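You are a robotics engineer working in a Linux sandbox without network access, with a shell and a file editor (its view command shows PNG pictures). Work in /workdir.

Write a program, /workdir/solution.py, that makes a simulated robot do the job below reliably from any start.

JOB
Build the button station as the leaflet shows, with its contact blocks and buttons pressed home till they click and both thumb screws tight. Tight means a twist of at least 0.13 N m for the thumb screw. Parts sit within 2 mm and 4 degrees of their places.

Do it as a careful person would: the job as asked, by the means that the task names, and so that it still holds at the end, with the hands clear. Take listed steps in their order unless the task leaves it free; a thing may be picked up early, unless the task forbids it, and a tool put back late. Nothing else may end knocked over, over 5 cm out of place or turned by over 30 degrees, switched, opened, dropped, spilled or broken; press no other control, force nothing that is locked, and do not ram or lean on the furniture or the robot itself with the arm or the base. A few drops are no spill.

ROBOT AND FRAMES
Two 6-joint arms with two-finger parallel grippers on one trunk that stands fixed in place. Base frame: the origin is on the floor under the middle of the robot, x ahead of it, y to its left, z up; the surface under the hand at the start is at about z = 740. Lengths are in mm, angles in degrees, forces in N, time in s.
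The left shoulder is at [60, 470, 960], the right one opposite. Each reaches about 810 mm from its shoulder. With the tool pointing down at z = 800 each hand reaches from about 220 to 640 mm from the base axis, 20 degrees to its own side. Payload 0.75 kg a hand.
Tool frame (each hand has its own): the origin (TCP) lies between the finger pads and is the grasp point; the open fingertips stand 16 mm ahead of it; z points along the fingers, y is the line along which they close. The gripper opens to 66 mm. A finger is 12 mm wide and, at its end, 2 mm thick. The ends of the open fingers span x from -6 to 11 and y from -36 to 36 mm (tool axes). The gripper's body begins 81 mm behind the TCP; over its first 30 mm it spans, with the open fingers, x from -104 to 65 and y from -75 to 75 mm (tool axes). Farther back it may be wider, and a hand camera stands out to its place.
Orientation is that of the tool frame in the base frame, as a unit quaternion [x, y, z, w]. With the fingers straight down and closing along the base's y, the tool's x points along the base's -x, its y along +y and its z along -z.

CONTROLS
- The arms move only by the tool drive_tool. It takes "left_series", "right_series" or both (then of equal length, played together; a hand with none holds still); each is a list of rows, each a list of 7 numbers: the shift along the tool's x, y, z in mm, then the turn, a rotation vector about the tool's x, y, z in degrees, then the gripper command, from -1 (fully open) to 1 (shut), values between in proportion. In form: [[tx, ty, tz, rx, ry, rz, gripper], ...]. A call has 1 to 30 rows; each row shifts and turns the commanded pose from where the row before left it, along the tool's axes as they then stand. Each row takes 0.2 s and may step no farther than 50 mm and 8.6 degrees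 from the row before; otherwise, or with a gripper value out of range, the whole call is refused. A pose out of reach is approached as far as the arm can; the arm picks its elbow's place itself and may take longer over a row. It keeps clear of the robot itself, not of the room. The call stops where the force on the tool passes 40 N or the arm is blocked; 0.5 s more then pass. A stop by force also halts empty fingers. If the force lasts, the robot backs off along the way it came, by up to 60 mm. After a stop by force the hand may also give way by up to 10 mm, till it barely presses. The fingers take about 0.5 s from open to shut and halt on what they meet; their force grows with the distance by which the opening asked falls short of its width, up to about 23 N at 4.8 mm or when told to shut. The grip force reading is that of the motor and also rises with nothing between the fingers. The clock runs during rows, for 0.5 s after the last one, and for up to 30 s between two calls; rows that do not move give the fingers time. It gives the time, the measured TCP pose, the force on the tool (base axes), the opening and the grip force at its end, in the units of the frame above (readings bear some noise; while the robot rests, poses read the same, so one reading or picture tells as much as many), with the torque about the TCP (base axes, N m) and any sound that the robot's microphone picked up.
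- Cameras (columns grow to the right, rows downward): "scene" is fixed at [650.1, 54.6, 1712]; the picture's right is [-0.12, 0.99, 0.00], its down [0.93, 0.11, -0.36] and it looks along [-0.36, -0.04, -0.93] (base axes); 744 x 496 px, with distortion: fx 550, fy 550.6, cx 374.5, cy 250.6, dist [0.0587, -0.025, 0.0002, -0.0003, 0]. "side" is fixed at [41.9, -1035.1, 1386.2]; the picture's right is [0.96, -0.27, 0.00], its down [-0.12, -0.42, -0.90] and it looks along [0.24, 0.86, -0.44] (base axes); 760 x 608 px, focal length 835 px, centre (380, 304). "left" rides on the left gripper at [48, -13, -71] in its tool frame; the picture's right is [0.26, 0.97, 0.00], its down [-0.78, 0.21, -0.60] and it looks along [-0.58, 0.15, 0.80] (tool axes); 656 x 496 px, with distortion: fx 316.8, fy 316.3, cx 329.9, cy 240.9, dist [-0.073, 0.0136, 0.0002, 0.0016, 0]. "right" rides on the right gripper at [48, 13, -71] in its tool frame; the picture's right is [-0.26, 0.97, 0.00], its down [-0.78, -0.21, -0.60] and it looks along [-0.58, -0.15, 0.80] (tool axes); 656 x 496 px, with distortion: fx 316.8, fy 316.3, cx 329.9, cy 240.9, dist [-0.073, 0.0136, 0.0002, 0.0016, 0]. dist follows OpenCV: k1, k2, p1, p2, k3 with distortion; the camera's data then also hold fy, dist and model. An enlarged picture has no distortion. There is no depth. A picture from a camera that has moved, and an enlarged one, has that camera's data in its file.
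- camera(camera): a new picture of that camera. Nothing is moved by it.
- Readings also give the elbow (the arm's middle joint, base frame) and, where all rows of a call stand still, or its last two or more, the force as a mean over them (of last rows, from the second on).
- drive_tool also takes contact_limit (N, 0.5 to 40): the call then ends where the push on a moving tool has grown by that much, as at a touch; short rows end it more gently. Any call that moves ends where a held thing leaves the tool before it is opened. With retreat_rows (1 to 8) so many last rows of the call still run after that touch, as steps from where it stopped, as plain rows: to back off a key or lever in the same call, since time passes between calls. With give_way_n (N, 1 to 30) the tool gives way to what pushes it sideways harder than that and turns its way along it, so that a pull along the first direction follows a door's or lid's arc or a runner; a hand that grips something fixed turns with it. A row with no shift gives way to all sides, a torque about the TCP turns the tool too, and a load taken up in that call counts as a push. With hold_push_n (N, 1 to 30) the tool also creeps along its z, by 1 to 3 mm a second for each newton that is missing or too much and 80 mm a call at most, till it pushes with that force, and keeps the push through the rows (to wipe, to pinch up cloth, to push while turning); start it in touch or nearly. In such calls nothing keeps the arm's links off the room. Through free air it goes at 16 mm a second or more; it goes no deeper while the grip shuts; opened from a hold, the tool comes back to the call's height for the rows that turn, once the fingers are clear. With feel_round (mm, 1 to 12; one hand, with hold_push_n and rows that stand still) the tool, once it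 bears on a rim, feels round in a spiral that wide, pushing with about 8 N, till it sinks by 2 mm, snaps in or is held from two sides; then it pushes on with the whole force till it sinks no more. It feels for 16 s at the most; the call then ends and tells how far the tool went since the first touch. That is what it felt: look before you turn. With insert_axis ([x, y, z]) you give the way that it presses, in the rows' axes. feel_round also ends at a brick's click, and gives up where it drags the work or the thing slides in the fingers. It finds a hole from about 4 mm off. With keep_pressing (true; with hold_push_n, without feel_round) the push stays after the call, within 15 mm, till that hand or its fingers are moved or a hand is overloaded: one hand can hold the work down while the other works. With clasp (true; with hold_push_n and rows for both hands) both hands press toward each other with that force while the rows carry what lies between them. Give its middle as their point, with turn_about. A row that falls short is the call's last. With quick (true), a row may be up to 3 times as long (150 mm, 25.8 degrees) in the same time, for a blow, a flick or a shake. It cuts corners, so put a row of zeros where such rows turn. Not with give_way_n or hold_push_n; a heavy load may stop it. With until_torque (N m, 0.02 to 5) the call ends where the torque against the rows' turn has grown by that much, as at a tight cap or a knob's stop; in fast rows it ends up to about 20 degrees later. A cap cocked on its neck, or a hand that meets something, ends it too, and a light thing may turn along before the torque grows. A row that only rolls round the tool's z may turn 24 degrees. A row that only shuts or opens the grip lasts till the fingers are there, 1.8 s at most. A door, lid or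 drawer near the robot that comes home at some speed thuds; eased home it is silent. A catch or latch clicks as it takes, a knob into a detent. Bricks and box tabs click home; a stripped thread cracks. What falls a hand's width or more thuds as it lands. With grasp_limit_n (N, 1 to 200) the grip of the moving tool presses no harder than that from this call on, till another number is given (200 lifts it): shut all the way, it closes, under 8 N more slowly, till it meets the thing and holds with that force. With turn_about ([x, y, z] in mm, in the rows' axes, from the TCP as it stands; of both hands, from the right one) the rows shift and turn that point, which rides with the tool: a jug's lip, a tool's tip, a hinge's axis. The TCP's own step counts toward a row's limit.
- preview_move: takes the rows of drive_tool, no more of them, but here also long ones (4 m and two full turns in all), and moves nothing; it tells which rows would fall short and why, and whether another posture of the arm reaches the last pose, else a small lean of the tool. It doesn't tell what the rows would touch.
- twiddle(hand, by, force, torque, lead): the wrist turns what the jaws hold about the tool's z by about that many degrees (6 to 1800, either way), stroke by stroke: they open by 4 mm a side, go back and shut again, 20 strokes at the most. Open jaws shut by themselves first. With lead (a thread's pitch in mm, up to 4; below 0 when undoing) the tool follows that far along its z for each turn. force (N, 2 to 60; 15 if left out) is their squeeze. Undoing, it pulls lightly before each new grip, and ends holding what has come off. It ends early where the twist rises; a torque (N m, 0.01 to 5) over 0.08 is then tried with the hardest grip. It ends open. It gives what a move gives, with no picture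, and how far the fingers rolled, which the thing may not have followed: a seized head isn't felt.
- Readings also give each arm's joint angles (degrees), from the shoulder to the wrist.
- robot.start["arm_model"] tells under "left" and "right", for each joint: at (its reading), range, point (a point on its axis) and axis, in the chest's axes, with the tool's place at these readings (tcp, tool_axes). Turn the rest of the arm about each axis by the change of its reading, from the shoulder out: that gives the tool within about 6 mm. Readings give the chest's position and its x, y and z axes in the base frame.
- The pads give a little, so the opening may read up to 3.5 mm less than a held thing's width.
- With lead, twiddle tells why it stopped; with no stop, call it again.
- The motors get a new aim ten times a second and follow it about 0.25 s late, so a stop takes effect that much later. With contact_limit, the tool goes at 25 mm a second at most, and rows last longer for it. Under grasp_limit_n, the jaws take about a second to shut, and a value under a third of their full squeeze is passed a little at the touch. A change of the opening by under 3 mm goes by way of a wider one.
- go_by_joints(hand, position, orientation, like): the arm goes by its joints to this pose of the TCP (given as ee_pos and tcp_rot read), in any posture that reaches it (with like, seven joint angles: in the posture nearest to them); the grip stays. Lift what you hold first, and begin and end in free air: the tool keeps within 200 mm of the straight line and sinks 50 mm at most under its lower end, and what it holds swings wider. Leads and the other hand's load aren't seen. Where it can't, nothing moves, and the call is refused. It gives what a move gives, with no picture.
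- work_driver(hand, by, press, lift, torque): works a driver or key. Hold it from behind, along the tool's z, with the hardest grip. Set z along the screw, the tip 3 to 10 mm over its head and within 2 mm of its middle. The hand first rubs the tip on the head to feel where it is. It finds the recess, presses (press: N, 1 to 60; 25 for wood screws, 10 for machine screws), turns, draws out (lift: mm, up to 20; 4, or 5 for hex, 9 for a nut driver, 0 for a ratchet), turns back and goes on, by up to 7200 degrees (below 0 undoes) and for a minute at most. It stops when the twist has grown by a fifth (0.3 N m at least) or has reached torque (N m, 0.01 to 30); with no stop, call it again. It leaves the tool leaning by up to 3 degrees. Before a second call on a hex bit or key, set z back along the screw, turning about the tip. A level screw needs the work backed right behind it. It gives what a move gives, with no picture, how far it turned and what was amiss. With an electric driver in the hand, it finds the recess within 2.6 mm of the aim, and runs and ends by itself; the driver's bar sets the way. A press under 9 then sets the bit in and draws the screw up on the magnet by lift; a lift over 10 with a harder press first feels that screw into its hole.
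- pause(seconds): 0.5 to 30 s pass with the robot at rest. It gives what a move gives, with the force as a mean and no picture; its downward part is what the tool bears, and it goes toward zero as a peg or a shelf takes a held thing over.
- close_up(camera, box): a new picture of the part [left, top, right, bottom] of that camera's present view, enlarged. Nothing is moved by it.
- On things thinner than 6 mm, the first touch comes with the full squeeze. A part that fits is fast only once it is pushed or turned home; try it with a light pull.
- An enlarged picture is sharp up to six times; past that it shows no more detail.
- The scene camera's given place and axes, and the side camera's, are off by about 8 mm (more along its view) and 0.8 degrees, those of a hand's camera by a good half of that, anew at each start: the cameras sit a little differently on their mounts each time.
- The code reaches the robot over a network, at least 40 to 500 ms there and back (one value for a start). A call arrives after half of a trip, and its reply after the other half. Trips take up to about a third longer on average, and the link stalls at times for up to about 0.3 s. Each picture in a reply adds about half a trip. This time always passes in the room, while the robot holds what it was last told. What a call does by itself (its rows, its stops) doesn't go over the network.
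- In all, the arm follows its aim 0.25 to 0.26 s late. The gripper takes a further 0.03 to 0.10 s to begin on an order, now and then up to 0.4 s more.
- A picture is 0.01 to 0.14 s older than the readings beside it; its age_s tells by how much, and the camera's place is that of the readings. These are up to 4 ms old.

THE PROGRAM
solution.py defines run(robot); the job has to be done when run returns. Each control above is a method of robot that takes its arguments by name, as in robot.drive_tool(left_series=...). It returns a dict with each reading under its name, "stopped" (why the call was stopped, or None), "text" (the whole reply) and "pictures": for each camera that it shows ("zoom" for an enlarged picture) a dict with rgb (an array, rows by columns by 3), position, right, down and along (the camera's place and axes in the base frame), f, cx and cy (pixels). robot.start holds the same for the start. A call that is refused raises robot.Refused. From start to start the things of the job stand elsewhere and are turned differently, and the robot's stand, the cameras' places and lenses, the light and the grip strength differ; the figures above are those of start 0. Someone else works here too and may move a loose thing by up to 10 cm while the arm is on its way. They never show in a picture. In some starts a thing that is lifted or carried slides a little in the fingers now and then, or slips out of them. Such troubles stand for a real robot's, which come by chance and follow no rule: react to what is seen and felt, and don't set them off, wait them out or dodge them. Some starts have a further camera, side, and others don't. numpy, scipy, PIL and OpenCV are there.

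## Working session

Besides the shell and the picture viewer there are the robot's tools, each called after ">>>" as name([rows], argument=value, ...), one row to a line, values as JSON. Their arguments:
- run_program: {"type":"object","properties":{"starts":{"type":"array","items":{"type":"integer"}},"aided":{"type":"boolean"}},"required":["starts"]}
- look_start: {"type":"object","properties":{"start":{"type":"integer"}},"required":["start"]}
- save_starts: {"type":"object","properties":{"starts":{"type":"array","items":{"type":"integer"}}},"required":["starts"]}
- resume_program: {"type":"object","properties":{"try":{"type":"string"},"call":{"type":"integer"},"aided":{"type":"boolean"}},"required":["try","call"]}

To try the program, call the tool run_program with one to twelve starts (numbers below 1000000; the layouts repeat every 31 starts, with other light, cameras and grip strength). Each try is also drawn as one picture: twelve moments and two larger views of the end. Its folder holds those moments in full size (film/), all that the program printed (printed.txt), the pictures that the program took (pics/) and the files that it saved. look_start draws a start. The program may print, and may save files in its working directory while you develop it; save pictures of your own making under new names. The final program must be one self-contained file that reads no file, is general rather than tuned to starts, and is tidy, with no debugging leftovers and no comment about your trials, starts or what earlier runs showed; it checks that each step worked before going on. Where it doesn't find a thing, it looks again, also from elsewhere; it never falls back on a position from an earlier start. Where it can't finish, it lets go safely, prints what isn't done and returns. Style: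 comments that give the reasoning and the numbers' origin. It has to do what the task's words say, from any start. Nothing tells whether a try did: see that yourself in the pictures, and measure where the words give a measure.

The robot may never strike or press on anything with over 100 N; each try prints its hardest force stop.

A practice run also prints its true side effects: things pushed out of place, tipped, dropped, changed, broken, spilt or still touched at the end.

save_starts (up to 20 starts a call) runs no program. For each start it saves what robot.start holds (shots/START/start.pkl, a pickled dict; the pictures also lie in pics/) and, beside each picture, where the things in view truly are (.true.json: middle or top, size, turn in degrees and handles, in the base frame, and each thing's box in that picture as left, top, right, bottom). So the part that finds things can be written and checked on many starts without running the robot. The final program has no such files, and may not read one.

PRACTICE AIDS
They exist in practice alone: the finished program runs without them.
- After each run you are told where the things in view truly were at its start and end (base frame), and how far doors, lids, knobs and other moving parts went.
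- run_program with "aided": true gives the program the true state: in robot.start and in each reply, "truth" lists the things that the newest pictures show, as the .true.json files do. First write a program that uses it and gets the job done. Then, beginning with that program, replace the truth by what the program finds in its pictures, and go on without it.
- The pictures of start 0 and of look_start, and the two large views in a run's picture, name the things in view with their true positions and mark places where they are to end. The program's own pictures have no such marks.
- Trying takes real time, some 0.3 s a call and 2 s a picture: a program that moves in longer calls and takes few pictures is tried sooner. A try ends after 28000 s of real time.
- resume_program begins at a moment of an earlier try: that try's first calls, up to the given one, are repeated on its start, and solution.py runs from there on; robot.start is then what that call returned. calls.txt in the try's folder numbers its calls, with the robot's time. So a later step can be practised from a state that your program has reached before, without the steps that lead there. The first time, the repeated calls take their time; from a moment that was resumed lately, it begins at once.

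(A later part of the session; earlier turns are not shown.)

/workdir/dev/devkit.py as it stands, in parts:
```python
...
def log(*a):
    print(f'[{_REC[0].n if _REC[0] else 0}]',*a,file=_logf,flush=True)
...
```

>>> run_program(starts=[93,97,98,100,104,106,108,110,117,119,101,121], aided=true)

```text
start 93: the program ran to its end; ended at 914 s after 507 calls; force stops 0; side effects: none; picture: runs/026_start93/film.png
truly, at the start (base frame, mm): station cover middle [480.0, -30.0, 767.0], turned -90.0 degrees; white contact block middle [292.0, 372.0, 755.0], turned 10.0 degrees; green contact block middle [289.0, 313.0, 755.0], turned -179.0 degrees; blue contact block middle [447.0, 268.0, 764.0], turned 100.0 degrees; red contact block middle [511.0, 204.0, 764.0], turned 135.0 degrees; white button middle [465.0, -303.0, 763.0], turned 114.0 degrees; green button middle [306.0, -263.0, 763.0], turned 178.0 degrees; blue button middle [517.0, -255.0, 763.0], turned -60.0 degrees; red button middle [403.0, -257.0, 767.0], turned 111.0 degrees; thumb screw middle [415.0, -48.0, 759.0], turned 91.0 degrees; thumb screw middle [601.0, 58.0, 750.0], turned -1.0 degrees; station base middle [345.0, -21.0, 760.0], turned -90.0 degrees; station kit board middle [405.0, -30.0, 767.0], turned -90.0 degrees; button station leaflet middle [708.0, -2.0, 873.0], turned -90.0 degrees
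truly, at the end (base frame, mm): station cover middle [345.0, -31.0, 783.0], turned -90.0 degrees; white contact block middle [345.0, 33.0, 768.0], turned -90.0 degrees; green contact block middle [345.0, -9.0, 768.0], turned -90.0 degrees; blue contact block middle [345.0, -51.0, 768.0], turned -90.0 degrees; red contact block middle [345.0, -93.0, 768.0], turned 90.0 degrees; white button middle [345.0, 32.0, 801.0], turned -42.0 degrees; green button middle [345.0, -10.0, 801.0], turned 130.0 degrees; blue button middle [345.0, -52.0, 802.0], turned -140.0 degrees; red button middle [345.0, -94.0, 806.0], turned 73.0 degrees; thumb screw middle [345.0, -131.0, 788.0], turned -11.0 degrees; thumb screw middle [345.0, 71.0, 788.0], turned 101.0 degrees
The button station is built.

start 97: the program ran to its end; ended at 892 s after 550 calls; force stops 0; side effects: none; picture: runs/026_start97/film.png
truly, at the start (base frame, mm): station cover middle [530.0, -80.0, 767.0], turned -90.0 degrees; white contact block middle [297.0, 178.0, 760.0], turned 75.0 degrees; green contact block middle [319.0, 303.0, 755.0], turned -7.0 degrees; blue contact block middle [589.0, -48.0, 764.0], turned -139.0 degrees; red contact block middle [547.0, 130.0, 764.0], turned -179.0 degrees; white button middle [289.0, -115.0, 754.0], turned -47.0 degrees; green button middle [378.0, -394.0, 763.0], turned 80.0 degrees; blue button middle [318.0, -302.0, 763.0], turned -83.0 degrees; red button middle [392.0, -478.0, 758.0], turned -18.0 degrees; thumb screw middle [444.0, 313.0, 747.0], turned 78.0 degrees; thumb screw middle [568.0, -367.0, 756.0], turned -88.0 degrees; station base middle [395.0, -71.0, 760.0], turned -90.0 degrees; station kit board middle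 [455.0, -80.0, 767.0], turned -90.0 degrees
truly, at the end (base frame, mm): station cover middle [394.0, -79.0, 783.0], turned -90.0 degrees; white contact block middle [395.0, -16.0, 768.0], turned -90.0 degrees; green contact block middle [394.0, -58.0, 768.0], turned 90.0 degrees; blue contact block middle [394.0, -100.0, 768.0], turned 90.0 degrees; red contact block middle [394.0, -142.0, 768.0], turned 90.0 degrees; white button middle [394.0, -16.0, 801.0], turned -24.0 degrees; green button middle [394.0, -58.0, 801.0], turned -39.0 degrees; blue button middle [394.0, -100.0, 802.0], turned -120.0 degrees; red button middle [395.0, -142.0, 805.0], turned -47.0 degrees; thumb screw middle [395.0, 22.0, 788.0], turned 49.0 degrees; thumb screw middle [394.0, -180.0, 788.0], turned 43.0 degrees
The button station is built.

start 98: the program ran to its end; ended at 1194 s after 666 calls; force stops 0; side effects: none; picture: runs/026_start98/film.png
truly, at the start (base frame, mm): station cover middle [522.0, 38.0, 767.0], turned 100.0 degrees; white contact block middle [409.0, 290.0, 764.0], turned -164.0 degrees; green contact block middle [451.0, 378.0, 755.0], turned -17.0 degrees; blue contact block middle [317.0, 375.0, 749.0], turned -69.0 degrees; red contact block middle [293.0, 274.0, 749.0], turned -32.0 degrees; white button middle [531.0, -111.0, 763.0], turned -14.0 degrees; green button middle [299.0, -378.0, 754.0], turned -57.0 degrees; blue button middle [591.0, -227.0, 763.0], turned 0.0 degrees; red button middle [390.0, -178.0, 767.0], turned 146.0 degrees; thumb screw middle [556.0, 319.0, 759.0], turned 140.0 degrees; thumb screw middle [623.0, 81.0, 750.0], turned -161.0 degrees; station base middle [395.0, 29.0, 760.0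], turned -90.0 degrees; station kit board middle [455.0, 20.0, 767.0], turned -90.0 degrees; button station leaflet middle [735.0, -6.0, 873.0], turned -91.0 degrees
truly, at the end (base frame, mm): station cover middle [395.0, 20.0, 783.0], turned -90.0 degrees; white contact block middle [395.0, 83.0, 768.0], turned 90.0 degrees; green contact block middle [395.0, 41.0, 768.0], turned -91.0 degrees; blue contact block middle [394.0, -1.0, 768.0], turned 90.0 degrees; red contact block middle [394.0, -43.0, 768.0], turned 90.0 degrees; white button middle [395.0, 83.0, 802.0], turned 29.0 degrees; green button middle [395.0, 42.0, 802.0], turned -6.0 degrees; blue button middle [395.0, -1.0, 802.0], turned 85.0 degrees; red button middle [395.0, -43.0, 806.0], turned 130.0 degrees; thumb screw middle [395.0, 121.0, 788.0], turned 45.0 degrees; thumb screw middle [394.0, -81.0, 788.0], turned -66.0 degrees
The button station is built.

start 100: the program ran to its end; ended at 959 s after 555 calls; force stops 0; side effects: none; picture: runs/026_start100/film.png
truly, at the start (base frame, mm): station cover middle [507.0, -7.0, 767.0], turned -80.0 degrees; white contact block middle [325.0, 14.0, 764.0], turned 123.0 degrees; green contact block middle [333.0, 273.0, 764.0], turned -2.0 degrees; blue contact block middle [385.0, 280.0, 764.0], turned 59.0 degrees; red contact block middle [518.0, 346.0, 755.0], turned 175.0 degrees; white button middle [331.0, -212.0, 763.0], turned 54.0 degrees; green button middle [533.0, -271.0, 763.0], turned 171.0 degrees; blue button middle [546.0, -319.0, 763.0], turned 103.0 degrees; red button middle [490.0, -375.0, 756.0], turned 165.0 degrees; thumb screw middle [600.0, 64.0, 751.0], turned 145.0 degrees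; thumb screw middle [401.0, -469.0, 750.0], turned -161.0 degrees; station base middle [395.0, -21.0, 760.0], turned -90.0 degrees; station kit board middle [455.0, -30.0, 767.0], turned -90.0 degrees
truly, at the end (base frame, mm): station cover middle [394.0, -31.0, 783.0], turned -90.0 degrees; white contact block middle [395.0, 32.0, 768.0], turned 90.0 degrees; green contact block middle [395.0, -10.0, 768.0], turned -90.0 degrees; blue contact block middle [395.0, -52.0, 768.0], turned -90.0 degrees; red contact block middle [395.0, -94.0, 768.0], turned 90.0 degrees; white button middle [394.0, 32.0, 802.0], turned 175.0 degrees; green button middle [394.0, -10.0, 801.0], turned -2.0 degrees; blue button middle [394.0, -52.0, 801.0], turned 8.0 degrees; red button middle [395.0, -94.0, 806.0], turned 108.0 degrees; thumb screw middle [395.0, 70.0, 788.0], turned 163.0 degrees; thumb screw middle [395.0, -132.0, 788.0], turned 125.0 degrees
The button station is built.

start 104: the program ran to its end; ended at 1121 s after 541 calls; force stops 0; side effects: none; picture: runs/026_start104/film.png
truly, at the start (base frame, mm): station cover middle [530.0, -80.0, 767.0], turned -90.0 degrees; white contact block middle [388.0, 142.0, 764.0], turned 98.0 degrees; green contact block middle [553.0, 134.0, 764.0], turned -112.0 degrees; blue contact block middle [629.0, 76.0, 749.0], turned 43.0 degrees; red contact block middle [332.0, 193.0, 764.0], turned 135.0 degrees; white button middle [309.0, -423.0, 754.0], turned 11.0 degrees; green button middle [500.0, -389.0, 763.0], turned -24.0 degrees; blue button middle [589.0, -285.0, 763.0], turned 82.0 degrees; red button middle [437.0, -513.0, 756.0], turned -49.0 degrees; thumb screw middle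 [290.0, 74.0, 769.0], turned -82.0 degrees; thumb screw middle [573.0, -340.0, 759.0], turned -1.0 degrees; station base middle [395.0, -71.0, 760.0], turned -90.0 degrees; station kit board middle [455.0, -80.0, 767.0], turned -90.0 degrees; button station leaflet middle [773.0, -53.0, 873.0], turned -90.0 degrees
truly, at the end (base frame, mm): station cover middle [395.0, -79.0, 783.0], turned -90.0 degrees; white contact block middle [395.0, -16.0, 768.0], turned -90.0 degrees; green contact block middle [395.0, -58.0, 768.0], turned -89.0 degrees; blue contact block middle [395.0, -100.0, 768.0], turned 90.0 degrees; red contact block middle [395.0, -142.0, 768.0], turned 90.0 degrees; white button middle [395.0, -16.0, 802.0], turned 48.0 degrees; green button middle [395.0, -58.0, 803.0], turned -106.0 degrees; blue button middle [395.0, -100.0, 801.0], turned 0.0 degrees; red button middle [395.0, -142.0, 806.0], turned 56.0 degrees; thumb screw middle [395.0, 22.0, 788.0], turned -112.0 degrees; thumb screw middle [395.0, -180.0, 788.0], turned 69.0 degrees
The button station is built.

start 106: the program ran to its end; ended at 1366 s after 764 calls; force stops 0; side effects: none; picture: runs/026_start106/film.png
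truly, at the start (base frame, mm): station cover middle [557.0, 58.0, 767.0], turned -74.0 degrees; white contact block middle [667.0, 72.0, 749.0], turned 40.0 degrees; green contact block middle [334.0, -3.0, 749.0], turned 161.0 degrees; blue contact block middle [422.0, 367.0, 764.0], turned -115.0 degrees; red contact block middle [385.0, 300.0, 764.0], turned 87.0 degrees; white button middle [580.0, -157.0, 763.0], turned -158.0 degrees; green button middle [375.0, 102.0, 763.0], turned 90.0 degrees; blue button middle [384.0, -129.0, 763.0], turned -167.0 degrees; red button middle [386.0, -227.0, 767.0], turned 170.0 degrees; thumb screw middle [631.0, 209.0, 759.0], turned -76.0 degrees; thumb screw middle [388.0, 58.0, 759.0], turned 153.0 degrees; station base middle [445.0, 79.0, 760.0], turned -90.0 degrees; station kit board middle [505.0, 70.0, 767.0], turned -90.0 degrees
truly, at the end (base frame, mm): station cover middle [450.0, 70.0, 787.0], turned -90.0 degrees; white contact block middle [452.0, 133.0, 772.0], turned 90.0 degrees; green contact block middle [452.0, 91.0, 772.0], turned 90.0 degrees; blue contact block middle [452.0, 49.0, 772.0], turned 90.0 degrees; red contact block middle [452.0, 7.0, 772.0], turned -90.0 degrees; white button middle [447.0, 133.0, 805.0], turned -119.0 degrees; green button middle [447.0, 91.0, 805.0], turned -92.0 degrees; blue button middle [447.0, 49.0, 806.0], turned 171.0 degrees; red button middle [446.0, 7.0, 809.0], turned -113.0 degrees; thumb screw middle [449.0, 171.0, 792.0], turned -90.0 degrees; thumb screw middle [449.0, -31.0, 792.0], turned 5.0 degrees
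The button station is built.

start 108: the program ran to its end; ended at 1025 s after 571 calls; force stops 0; side effects: none; picture: runs/026_start108/film.png
truly, at the start (base frame, mm): station cover middle [443.0, 69.0, 767.0], turned 88.0 degrees; white contact block middle [487.0, 313.0, 764.0], turned 29.0 degrees; green contact block middle [278.0, 244.0, 764.0], turned 98.0 degrees; blue contact block middle [456.0, 430.0, 755.0], turned -99.0 degrees; red contact block middle [280.0, 351.0, 764.0], turned -75.0 degrees; white button middle [436.0, -297.0, 754.0], turned -111.0 degrees; green button middle [368.0, -331.0, 754.0], turned -26.0 degrees; blue button middle [607.0, 4.0, 754.0], turned 130.0 degrees; red button middle [295.0, -303.0, 758.0], turned -176.0 degrees; thumb screw middle [347.0, 311.0, 759.0], turned 158.0 degrees; thumb screw middle [564.0, 108.0, 769.0], turned 64.0 degrees; station base middle [345.0, 79.0, 760.0], turned -90.0 degrees; station kit board middle [405.0, 70.0, 767.0], turned -90.0 degrees
truly, at the end (base frame, mm): station cover middle [345.0, 69.0, 783.0], turned -90.0 degrees; white contact block middle [345.0, 132.0, 768.0], turned -91.0 degrees; green contact block middle [345.0, 90.0, 768.0], turned 90.0 degrees; blue contact block middle [345.0, 48.0, 768.0], turned -90.0 degrees; red contact block middle [345.0, 6.0, 768.0], turned -90.0 degrees; white button middle [345.0, 131.0, 802.0], turned 74.0 degrees; green button middle [345.0, 89.0, 802.0], turned 110.0 degrees; blue button middle [345.0, 48.0, 801.0], turned 158.0 degrees; red button middle [345.0, 6.0, 805.0], turned -169.0 degrees; thumb screw middle [345.0, 170.0, 788.0], turned 44.0 degrees; thumb screw middle [345.0,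 -32.0, 788.0], turned -117.0 degrees
The button station is built.

start 110: the program ran to its end; ended at 1218 s after 768 calls; force stops 0; side effects: none; picture: runs/026_start110/film.png
truly, at the start (base frame, mm): station cover middle [530.0, 20.0, 767.0], turned -90.0 degrees; white contact block middle [295.0, -68.0, 749.0], turned 165.0 degrees; green contact block middle [385.0, 243.0, 764.0], turned -90.0 degrees; blue contact block middle [401.0, 321.0, 764.0], turned 127.0 degrees; red contact block middle [554.0, 284.0, 764.0], turned -178.0 degrees; white button middle [556.0, -262.0, 763.0], turned 58.0 degrees; green button middle [432.0, -262.0, 763.0], turned 165.0 degrees; blue button middle [335.0, -361.0, 754.0], turned -80.0 degrees; red button middle [344.0, -247.0, 767.0], turned 7.0 degrees; thumb screw middle [593.0, -111.0, 751.0], turned 36.0 degrees; thumb screw middle [431.0, -373.0, 747.0], turned 137.0 degrees; station base middle [395.0, 29.0, 760.0], turned -90.0 degrees; station kit board middle [455.0, 20.0, 767.0], turned -90.0 degrees
truly, at the end (base frame, mm): station cover middle [394.0, 20.0, 783.0], turned -90.0 degrees; white contact block middle [394.0, 83.0, 768.0], turned 90.0 degrees; green contact block middle [394.0, 41.0, 768.0], turned -90.0 degrees; blue contact block middle [394.0, -1.0, 768.0], turned -90.0 degrees; red contact block middle [394.0, -43.0, 768.0], turned -90.0 degrees; white button middle [394.0, 82.0, 802.0], turned 124.0 degrees; green button middle [394.0, 41.0, 802.0], turned -104.0 degrees; blue button middle [394.0, -1.0, 801.0], turned -58.0 degrees; red button middle [394.0, -43.0, 805.0], turned -114.0 degrees; thumb screw middle [394.0, 121.0, 788.0], turned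 -84.0 degrees; thumb screw middle [394.0, -81.0, 788.0], turned 82.0 degrees
The button station is built.

start 117: the program ran to its end; ended at 1095 s after 585 calls; force stops 0; side effects: none; picture: runs/026_start117/film.png
truly, at the start (base frame, mm): station cover middle [530.0, -130.0, 767.0], turned -90.0 degrees; white contact block middle [617.0, -110.0, 749.0], turned 180.0 degrees; green contact block middle [529.0, 228.0, 755.0], turned 117.0 degrees; blue contact block middle [422.0, 168.0, 764.0], turned -101.0 degrees; red contact block middle [614.0, 72.0, 760.0], turned -87.0 degrees; white button middle [459.0, -316.0, 763.0], turned -176.0 degrees; green button middle [571.0, -375.0, 763.0], turned 101.0 degrees; blue button middle [323.0, -434.0, 763.0], turned -13.0 degrees; red button middle [323.0, -277.0, 767.0], turned -83.0 degrees; thumb screw middle [457.0, -78.0, 759.0], turned 53.0 degrees; thumb screw middle [365.0, -328.0, 759.0], turned 83.0 degrees; station base middle [395.0, -121.0, 760.0], turned -90.0 degrees; station kit board middle [455.0, -130.0, 767.0], turned -90.0 degrees
truly, at the end (base frame, mm): station cover middle [395.0, -130.0, 783.0], turned -90.0 degrees; white contact block middle [396.0, -67.0, 769.0], turned 90.0 degrees; green contact block middle [396.0, -109.0, 768.0], turned -90.0 degrees; blue contact block middle [396.0, -151.0, 768.0], turned -89.0 degrees; red contact block middle [395.0, -193.0, 768.0], turned 90.0 degrees; white button middle [395.0, -67.0, 802.0], turned 109.0 degrees; green button middle [395.0, -109.0, 801.0], turned -56.0 degrees; blue button middle [395.0, -151.0, 802.0], turned -71.0 degrees; red button middle [395.0, -193.0, 806.0], turned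 -173.0 degrees; thumb screw middle [396.0, -29.0, 788.0], turned 30.0 degrees; thumb screw middle [395.0, -231.0, 788.0], turned 38.0 degrees
The button station is built.

start 119: the program crashed; ended at 2279 s after 1000 calls; force stops 0; side effects: none; picture: runs/026_start119/film.png
truly, at the start (base frame, mm): station cover middle [530.0, -180.0, 767.0], turned -90.0 degrees; white contact block middle [528.0, 129.0, 764.0], turned 179.0 degrees; green contact block middle [439.0, 113.0, 764.0], turned -123.0 degrees; blue contact block middle [320.0, -164.0, 764.0], turned -30.0 degrees; red contact block middle [341.0, 171.0, 749.0], turned -105.0 degrees; white button middle [256.0, -268.0, 754.0], turned -13.0 degrees; green button middle [482.0, -366.0, 763.0], turned -88.0 degrees; blue button middle [297.0, -456.0, 754.0], turned -24.0 degrees; red button middle [655.0, -218.0, 760.0], turned 8.0 degrees; thumb screw middle [477.0, -146.0, 759.0], turned 175.0 degrees; thumb screw middle [331.0, -341.0, 759.0], turned 136.0 degrees; station base middle [395.0, -171.0, 760.0], turned -90.0 degrees; station kit board middle [455.0, -180.0, 767.0], turned -90.0 degrees
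truly, at the end (base frame, mm): station cover middle [395.0, -181.0, 783.0], turned -90.0 degrees; white contact block middle [395.0, -118.0, 768.0], turned 90.0 degrees; green contact block middle [395.0, -160.0, 768.0], turned 90.0 degrees; blue contact block middle [395.0, -202.0, 768.0], turned -90.0 degrees; red contact block middle [395.0, -244.0, 768.0], turned -90.0 degrees; white button middle [395.0, -118.0, 802.0], turned -65.0 degrees; green button middle [395.0, -160.0, 802.0], turned 162.0 degrees; blue button middle [395.0, -202.0, 802.0], turned -117.0 degrees; red button middle [655.0, -218.0, 760.0], turned 8.0 degrees; thumb screw middle [395.0, -80.0, 788.0], turned -35.0 degrees; thumb screw middle [395.0, -282.0, 788.0], turned 34.0 degrees; station kit board middle [455.0, -180.0, 767.0], turned -90.0 degrees; station base middle [395.0, -172.0, 760.0], turned -90.0 degrees; button station leaflet middle [772.0, -95.0, 873.0], turned -92.0 degrees
Traceback (most recent call last):
  File "solution.py", line 2218, in run
    _REC[0]=Recorder(robot); _run(_REC[0]); log('END cpu',round(_t.process_time()))
                             ~~~~^^^^^^^^^
  File "solution.py", line 2132, in run
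    job.build()
    ~~~~~~~~~^^
  File "solution.py", line 2110, in build
    self.advance([p for p in parts if not p.done])
    ~~~~~~~~~~~~^^^^^^^^^^^^^^^^^^^^^^^^^^^^^^^^^^
  File "solution.py", line 2069, in advance
    return self.examine(part, self.use(move.side), move.take)
           ~~~~~~~~~~~~^^^^^^^^^^^^^^^^^^^^^^^^^^^^^^^^^^^^^^
  File "solution.py", line 1701, in examine
    arm.travel(view)
    ~~~~~~~~~~^^^^^^
  File "solution.py", line 1515, in travel
    stopped = self.follow(self.joints(np.array(path)))
  File "solution.py", line 1430, in follow
    return self.steer(aims, step)
           ~~~~~~~~~~^^^^^^^^^^^^
  File "solution.py", line 1412, in steer
    stopped = self.send(rows[k:k + 30])
  File "solution.py", line 1386, in send
    reply = self.note(self.robot.drive_tool(**{f"{self.side}_series": rows}))
                      ~~~~~~~~~~~~~~~~~~~~~^^^^^^^^^^^^^^^^^^^^^^^^^^^^^^^^^
  File "solution.py", line 2153, in call
    if self.n>1000: raise SystemError('development cap')
                    ^^^^^^^^^^^^^^^^^^^^^^^^^^^^^^^^^^^^
SystemError: development cap

start 101: the program ran to its end; ended at 931 s after 523 calls; force stops 0; side effects: none; picture: runs/026_start101/film.png
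truly, at the start (base frame, mm): station cover middle [525.0, 37.0, 767.0], turned -101.0 degrees; white contact block middle [363.0, 272.0, 764.0], turned 133.0 degrees; green contact block middle [336.0, 149.0, 764.0], turned 135.0 degrees; blue contact block middle [520.0, 205.0, 764.0], turned 95.0 degrees; red contact block middle [422.0, 321.0, 764.0], turned -41.0 degrees; white button middle [486.0, -116.0, 763.0], turned -58.0 degrees; green button middle [401.0, -352.0, 754.0], turned 14.0 degrees; blue button middle [415.0, -293.0, 763.0], turned 60.0 degrees; red button middle [519.0, -184.0, 767.0], turned -69.0 degrees; thumb screw middle [263.0, 22.0, 747.0], turned -144.0 degrees; thumb screw middle [501.0, -285.0, 759.0], turned 161.0 degrees; station base middle [395.0, 29.0, 760.0], turned -90.0 degrees; station kit board middle [455.0, 20.0, 767.0], turned -90.0 degrees; button station leaflet middle [743.0, 6.0, 873.0], turned -100.0 degrees
truly, at the end (base frame, mm): station cover middle [394.0, 20.0, 783.0], turned -90.0 degrees; white contact block middle [394.0, 84.0, 768.0], turned 90.0 degrees; green contact block middle [395.0, 42.0, 768.0], turned 90.0 degrees; blue contact block middle [395.0, 0.0, 768.0], turned 90.0 degrees; red contact block middle [395.0, -42.0, 768.0], turned 90.0 degrees; white button middle [394.0, 83.0, 803.0], turned -5.0 degrees; green button middle [394.0, 41.0, 801.0], turned -121.0 degrees; blue button middle [394.0, -1.0, 802.0], turned -107.0 degrees; red button middle [394.0, -43.0, 805.0], turned -54.0 degrees; thumb screw middle [394.0, 122.0, 788.0], turned 34.0 degrees; thumb screw middle [395.0, -80.0, 788.0], turned 23.0 degrees
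The button station is built.

start 121: the program ran to its end; ended at 958 s after 517 calls; force stops 0; side effects: none; picture: runs/026_start121/film.png
truly, at the start (base frame, mm): station cover middle [530.0, 20.0, 767.0], turned -90.0 degrees; white contact block middle [278.0, 249.0, 755.0], turned -15.0 degrees; green contact block middle [519.0, 260.0, 764.0], turned -76.0 degrees; blue contact block middle [593.0, 259.0, 764.0], turned 158.0 degrees; red contact block middle [438.0, 326.0, 764.0], turned 155.0 degrees; white button middle [292.0, -59.0, 754.0], turned 102.0 degrees; green button middle [406.0, -199.0, 763.0], turned -2.0 degrees; blue button middle [458.0, -76.0, 763.0], turned 17.0 degrees; red button middle [289.0, -193.0, 756.0], turned 89.0 degrees; thumb screw middle [504.0, 331.0, 759.0], turned -77.0 degrees; thumb screw middle [326.0, -294.0, 759.0], turned 138.0 degrees; station base middle [395.0, 29.0, 760.0], turned -90.0 degrees; station kit board middle [455.0, 20.0, 767.0], turned -90.0 degrees
truly, at the end (base frame, mm): station cover middle [395.0, 20.0, 783.0], turned -90.0 degrees; white contact block middle [395.0, 83.0, 768.0], turned -90.0 degrees; green contact block middle [395.0, 41.0, 768.0], turned -90.0 degrees; blue contact block middle [395.0, -1.0, 768.0], turned 90.0 degrees; red contact block middle [395.0, -43.0, 768.0], turned 90.0 degrees; white button middle [395.0, 83.0, 801.0], turned 54.0 degrees; green button middle [395.0, 41.0, 802.0], turned -150.0 degrees; blue button middle [395.0, -1.0, 801.0], turned 96.0 degrees; red button middle [395.0, -43.0, 806.0], turned 118.0 degrees; thumb screw middle [395.0, 121.0, 788.0], turned 44.0 degrees; thumb screw middle [395.0,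 -81.0, 788.0], turned 60.0 degrees
The button station is built.
```

```bash
cd /workdir; cat > dev/rep.sh <<'E'
#!/bin/bash
for r in /workdir/runs/$1_start*; do echo "== $(basename $r) $(tail -1 $r/log.txt | cut -c1-30) $(stat -c %y $r/log.txt | cut -c12-16) $(tail -1 $r/printed.txt | cut -c1-60)"
grep -e TROUBLE -e SURVEY -e 'entered [a-z]* [a-z]* *[a-z]*  e' $r/log.txt | grep -v 'entered cover' | tail -n +2 | sed 's/SURVEY.*/SURVEY/; s/TROUBLE the //; s/ e \[.*\]//; s/ thumb//; s/ contact//' | cut -c1-70 | head -${2:-14} | tr '\n' ';'; echo; done
E
chmod +x dev/rep.sh; dev/rep.sh 026; ls runs/026_start106 | head -20
```

```text
== 026_start100 [555] END cpu 187 01:32 The button station is built.
[292] jaws did not close on the second screw as they should;[303] jaws did not close on the second screw as they should;[314] jaws did not close on the second screw as they should;[483] entered blue button  z 0.8;
== 026_start101 [523] END cpu 168 01:33 The button station is built.

== 026_start104 [541] END cpu 255 01:37 The button station is built.
[164] cover has missed its place;[197] second screw has missed its hole;[528] entered blue button  z 2.0;
== 026_start106 [764] END cpu 307 01:42 The button station is built.
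[350] second screw has missed its hole;[556] entered blue button  z 0.8;[562] right arm cannot reach where it has to go;[637] entered white button  z 15.5;[638] white button has missed its place;[651] entered white button  z 15.9;[652] white button has missed its place;[663] entered white button  z 15.5;[664] white button has missed its place;[675] entered white button  z 11.9;[676] white button has missed its place;[700] entered white button  z 12.9;[701] white button has missed its place;[723] entered white button  z 8.9;
== 026_start108 [571] END cpu 205 01:34 The button station is built.
[489] entered white button  z -0.9;
== 026_start110 [768] END cpu 230 01:38 The button station is built.
[166] second screw has missed its hole;[180] second screw has missed its hole;[192] second screw has missed its hole;[324] jaws did not close on the first screw as they should;[598] first screw does not come tight;[724] entered white button  z 2.9;
== 026_start117 [585] END cpu 243 01:36 The button station is built.
[225] right hand could not be lined up;[519] entered green button  z 2.2;
== 026_start119 [1000] MOVE red button   right 02:00 SystemError: development cap
[37] SURVEY;[588] TROUBLE no way was found to take the red button;[602] SURVEY;[611] TROUBLE no way was found to take the red button;[625] SURVEY;[634] TROUBLE no way was found to take the red button;[648] SURVEY;[657] TROUBLE no way was found to take the red button;[671] SURVEY;[680] TROUBLE no way was found to take the red button;[694] SURVEY;[703] TROUBLE no way was found to take the red button;[717] SURVEY;[726] TROUBLE no way was found to take the red button;
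== 026_start121 [517] END cpu 154 01:32 The button station is built.
[282] first screw has slid in the jaws;[481] red button has slid in the jaws;
== 026_start93 [507] END cpu 192 01:33 The button station is built.
[51] jaws did not close on the green block as they should;[294] jaws did not close on the second screw as they should;
== 026_start97 [550] END cpu 177 01:33 The button station is built.
[475] entered green button  z 0.9;[518] entered red button  z 3.4;
== 026_start98 [666] END cpu 258 01:39 The button station is built.
[153] picture does not show both the cover and its place;[159] picture does not show both the cover and its place;[165] picture does not show both the cover and its place;[171] picture does not show both the cover and its place;[200] cover has missed its place;[212] cover has missed its place;[226] cover has missed its place;[238] cover has missed its place;[646] entered green button  z 12.7;[647] green button has missed its place;
calls.jsonl
calls.txt
film
film.png
log.txt
pics
printed.txt
snap
solution.py
world.pkl
```

```bash
cd /workdir; cat > dev/tr.py <<'E'
# usage: tr.py run name-part [from to]: the truth of a thing over a run (changes only)
import sys,json
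L=[json.loads(l) for l in open(f'/workdir/runs/{sys.argv[1]}/calls.jsonl')]
a,b=(map(int,sys.argv[3:5]) if len(sys.argv)>3 else (0,9999)); last=None
for c in L[a:b+1]:
    v=[(t['centre'],t['yaw'],t.get('tilt')) for t in c['r'].get('truth',[]) if sys.argv[2] in t['name']]
    if v and v!=last: print(c['n'],v); last=v
E
python dev/tr.py 026_start106 'station base'; python dev/tr.py 026_start106 'station cover' | tail -8;  sed -n '/^\[3[0-9][0-9]\]/,/^\[570\]/p' runs/026_start106/log.txt | grep -v -e learn -e aim -e measure | cut -c1-140
```

```text
0 [([445.0, 79.0, 760.0], -90.0, 0)]
64 [([444.0, 81.0, 760.0], -90.0, 0)]
169 [([443.0, 81.0, 760.0], -90.0, 0)]
181 [([444.0, 79.0, 760.0], -90.0, 0)]
245 [([444.0, 80.0, 760.0], -90.0, 0)]
316 [([444.0, 80.0, 760.0], -91.0, 0)]
415 [([444.0, 79.0, 760.0], -90.0, 0)]
421 [([443.0, 79.0, 760.0], -90.0, 0)]
494 [([444.0, 79.0, 760.0], -90.0, 0)]
522 [([444.0, 80.0, 760.0], -91.0, 0)]
544 [([444.0, 80.0, 760.0], -90.0, 0)]
586 [([443.0, 81.0, 760.0], -90.0, 0)]
593 [([446.0, 75.0, 780.0], -85.0, 8)]
595 [([446.0, 79.0, 779.0], -85.0, 8)]
597 [([449.0, 75.0, 780.0], -85.0, 8)]
599 [([446.0, 77.0, 779.0], -85.0, 8)]
606 [([444.0, 75.0, 767.0], -86.0, 0)]
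638 [([445.0, 77.0, 768.0], -85.0, 8)]
644 [([443.0, 76.0, 767.0], -85.0, 0)]
652 [([446.0, 78.0, 770.0], -85.0, 14)]
658 [([443.0, 77.0, 767.0], -85.0, 0)]
664 [([446.0, 79.0, 771.0], -86.0, 15)]
670 [([443.0, 78.0, 767.0], -86.0, 0)]
676 [([445.0, 79.0, 770.0], -86.0, 13)]
682 [([445.0, 78.0, 767.0], -86.0, 0)]
701 [([445.0, 79.0, 769.0], -86.0, 11)]
707 [([457.0, 82.0, 767.0], -89.0, 0)]
713 [([449.0, 83.0, 767.0], -88.0, 0)]
720 [([448.0, 83.0, 767.0], -88.0, 0)]
724 [([454.0, 79.0, 764.0], -89.0, 8)]
752 [([452.0, 80.0, 764.0], -89.0, 8)]
756 [([453.0, 79.0, 764.0], -90.0, 8)]
701 [([450.0, 71.0, 792.0], -86.0, 11)]
707 [([456.0, 74.0, 790.0], -89.0, 0)]
713 [([449.0, 74.0, 790.0], -88.0, 0)]
720 [([448.0, 75.0, 790.0], -88.0, 0)]
724 [([451.0, 71.0, 787.0], -89.0, 8)]
744 [([450.0, 71.0, 787.0], -89.0, 8)]
752 [([448.0, 71.0, 787.0], -89.0, 8)]
756 [([450.0, 70.0, 787.0], -90.0, 8)]
[300] twist 0.3
[309] twist 0.28
[312] MOVE second thumb screw   right stage 19.2 w 4.4 tilt 20 20 at [376.  42. 772.] ([475.0, -160.0], 90) cpu 195
[316] found second thumb screw [('black', 149, 0.61, 90), ('black', 148, 0.61, 90), ('black', 141, 0.66, 89)] [-1.3  0.6 -0.1]
[316] MOVE second thumb screw checked  right stage 19.9 w 4.4 tilt 20 20 at [376.  42. 772.] ([434.0, -123.0], 90) cpu 199
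[320] take off [ 0.8  0.5  0.3 -0.3  0.4 -0.1]
[327] MOVE second thumb screw   right final 3.2 w 19.5 tilt 39 50 at [ 464. -177.  766.]  cpu 200
[329] found second thumb screw [('black', 119, 0.56, 89), ('black', 118, 0.56, 90), ('black', 108, 0.59, 88)] [-1.  -2.8  0. ]
[329] MOVE second thumb screw checked  right final 3.2 w 19.5 tilt 39 50 at [ 463. -180.  766.]  cpu 202
[333] take off [ 2.2  2.5 -2.1 -1.1 -0.7 -0.3]
[350] stand [  0.4 -99.4  50.1] 1.2 sup 0.87
[350] TROUBLE the second thumb screw has missed its hole
[354] MOVE second thumb screw  held right final 6.1 w 19.0 tilt 51 52 at [431. -29. 876.]  cpu 207
[370] stand [   1.  -100.1   47.3] 0.1 sup 0.90
[396] twist -0.05 330.0
[414] twist -0.06 330.0
[420] twist -0.06 330.0
[426] twist -0.0 330.0
[435] twist -0.07 322.92
[456] twist -0.11 320.0
[475] twist 0.1 280.0
[484] twist 0.18
[493] twist 0.16
[499] twist 0.21 20.0
[508] twist 0.32
[517] twist 0.2
[520] MOVE red button   right final 1.6 w 35.6 tilt 10 10 at [ 380. -227.  787.]  cpu 225
[522] found red button [('red', 284, 0.8, 0), ('red', 284, 0.78, 0)] [-2.5  1.7 -0.1]
[522] MOVE red button checked  right final 1.6 w 35.6 tilt 10 10 at [ 377. -225.  787.]  cpu 227
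[526] take off [ 0.7  0.2 -0.3 -0.  -1.4  0.2]
[539] entered red button heard: snap e [ 0.5 -1.3 -0.6  0.6 -0.8  0.4] z -0.6
[542] MOVE blue button   right final 5.7 w 28.8 tilt 15 15 at [ 387. -133.  779.]  cpu 231
[544] found blue button [('blue', 246, 0.71, 0), ('blue', 245, 0.71, 0)] [-0.8  1.5 -0.1]
[544] MOVE blue button checked  right final 5.7 w 28.8 tilt 15 15 at [ 383. -133.  779.]  cpu 233
[548] take off [-1.3  0.1  1.3  0.2 -0.7  0.1]
[556] entered blue button  e [ 0.9 -2.7  1.9  0.8 -2.1  0.3] z 0.8
[562] TROUBLE the right arm cannot reach where it has to go
[566] MOVE green button   left final 0.0 w 28.8 tilt 0 0 at [372. 101. 780.]  cpu 239
[569] found green button [('green', 145, 0.43, 0), ('green', 144, 0.43, 0)] [-1.6  0.7 -0.2]
[569] MOVE green button checked  left final 0.0 w 28.8 tilt 0 0 at [370. 101. 780.]  cpu 241
[573] take off [ 0.   0.9 -1.4  0.4 -0.6  0.1]
[581] entered green button heard: snap e [-0.3 -1.6  0.3 -0.  -0.  -0.1] z -1.2
[584] MOVE blue button   left final 0.1 w 28.8 tilt 2 0 at [444.  55. 821.]  cpu 244
[586] found blue button [('blue', 187, 0.61, 2)] [-1.   0.  -0.1]
[586] MOVE blue button checked  left final 0.1 w 28.8 tilt 2 0 at [443.  55. 821.]  cpu 246
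[590] take off [-0.4 -0.4  1.  -1.6  0.6  0.2]
[600] entered blue button heard: snap e [ 0.3 -1.1  0.6  0.8 -0.2 -0.4] z 6.5
[603] MOVE white button   right stage 10.9 w 28.8 tilt 15 15 at [ 572. -157.  779.] ([332.0, 0.0], 0) cpu 254
[606] found white button [('white', 250, 0.59, 0), ('white', 247, 0.59, 1)] [-1.1  0.6 -0.1]
[606] MOVE white button checked  right stage 10.8 w 28.8 tilt 15 15 at [ 573. -160.  779.] ([332.0, 0.0], 0) cpu 258
[611] take off [-1.3  1.3 -0.7  1.3 -1.   0.2]
[619] MOVE white button   left final 0.0 w 28.8 tilt 0 0 at [328.   1. 772.]  cpu 260
[622] found white button [] None
[624] found white button [('white', 46, 0.41, 0)] [-2.8 -2.  -0.2]
[624] MOVE white button checked  left final 0.0 w 28.8 tilt 0 0 at [325.  -2. 771.]  cpu 263
[628] take off [ 0.1  0.3  0.8 -0.   0.3  0.2]
[637] entered white button  e [-0.5 -2.7 -0.1  0.   0.5 -0.3] z 15.5
[638] TROUBLE the white button has missed its place
[642] MOVE white button  held left final 1.9 w 28.2 tilt 1 2 at [450. 138. 876.]  cpu 268
[651] entered white button  e [-0.5 -2.6 -0.6  0.2  0.5  0. ] z 15.9
[652] TROUBLE the white button has missed its place
[656] MOVE white button  held left final 2.1 w 28.3 tilt 3 5 at [455. 138. 873.]  cpu 273
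[663] entered white button  e [-0.7 -2.4 -0.8  0.4  0.7 -0.2] z 15.5
[664] TROUBLE the white button has missed its place
[668] MOVE white button  held left final 2.5 w 28.3 tilt 5 6 at [457. 139. 874.]  cpu 276
[675] entered white button  e [ 0.3 -2.5 -0.3  0.8  0.6 -0.2] z 11.9
[676] TROUBLE the white button has missed its place
[680] MOVE white button  held left stage 17.8 w 28.3 tilt 6 27 at [449. 137. 874.] ([522.0, 42.0], 0) cpu 281
[686] MOVE white button   left final 5.1 w 28.8 tilt 10 10 at [519.  46. 779.]  cpu 283
[688] found white button [('white', 229, 0.52, 0)] [ 0.9  3.8 -0.2]
[688] MOVE white button checked  left final 3.5 w 28.8 tilt 10 10 at [521.  51. 779.]  cpu 285
[692] take off [-1.2 -1.2 -1.7 -0.8 -1.  -0.4]
[700] entered white button  e [ 0.4 -1.9 -0.5  0.7  0.6 -0.3] z 12.9
[701] TROUBLE the white button has missed its place
[705] MOVE white button  held left stage 17.3 w 28.2 tilt 6 24 at [449. 139. 879.] ([522.0, 42.0], 0) cpu 291
[711] MOVE white button   left final 5.1 w 28.8 tilt 10 10 at [519.  47. 779.]  cpu 293
[713] found white button [('white', 204, 0.5, 0), ('white', 199, 0.49, 0)] [-1.7  0.9 -0.2]
[713] MOVE white button checked  left final 4.6 w 28.8 tilt 10 10 at [518.  48. 779.]  cpu 295
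[717] take off [ 0.3 -4.1 -4.8 -0.6  0.5 -0.7]
[723] entered white button  e [-0.1 -2.  -0.7  1.   1.  -0.5] z 8.9
[724] TROUBLE the white button has missed its place
[728] MOVE white button  held left stage 16.7 w 27.8 tilt 8 25 at [451. 145. 875.] ([522.0, 42.0], 0) cpu 300
[734] MOVE white button   left final 4.6 w 28.8 tilt 11 10 at [520.  48. 779.]  cpu 301
[737] found white button [('white', 231, 0.56, 2), ('white', 228, 0.54, 0)] [-0.3  1.6 -0.1]
[737] MOVE white button checked  left final 4.9 w 28.8 tilt 11 10 at [522.  44. 781.]  cpu 303
[741] take off [-0.1  0.7  1.  -0.2  0.6  0.1]
[751] entered white button  e [-0.8 -2.   0.  -1.   0.7 -0.4] z 7.5
[764] END cpu 307
```

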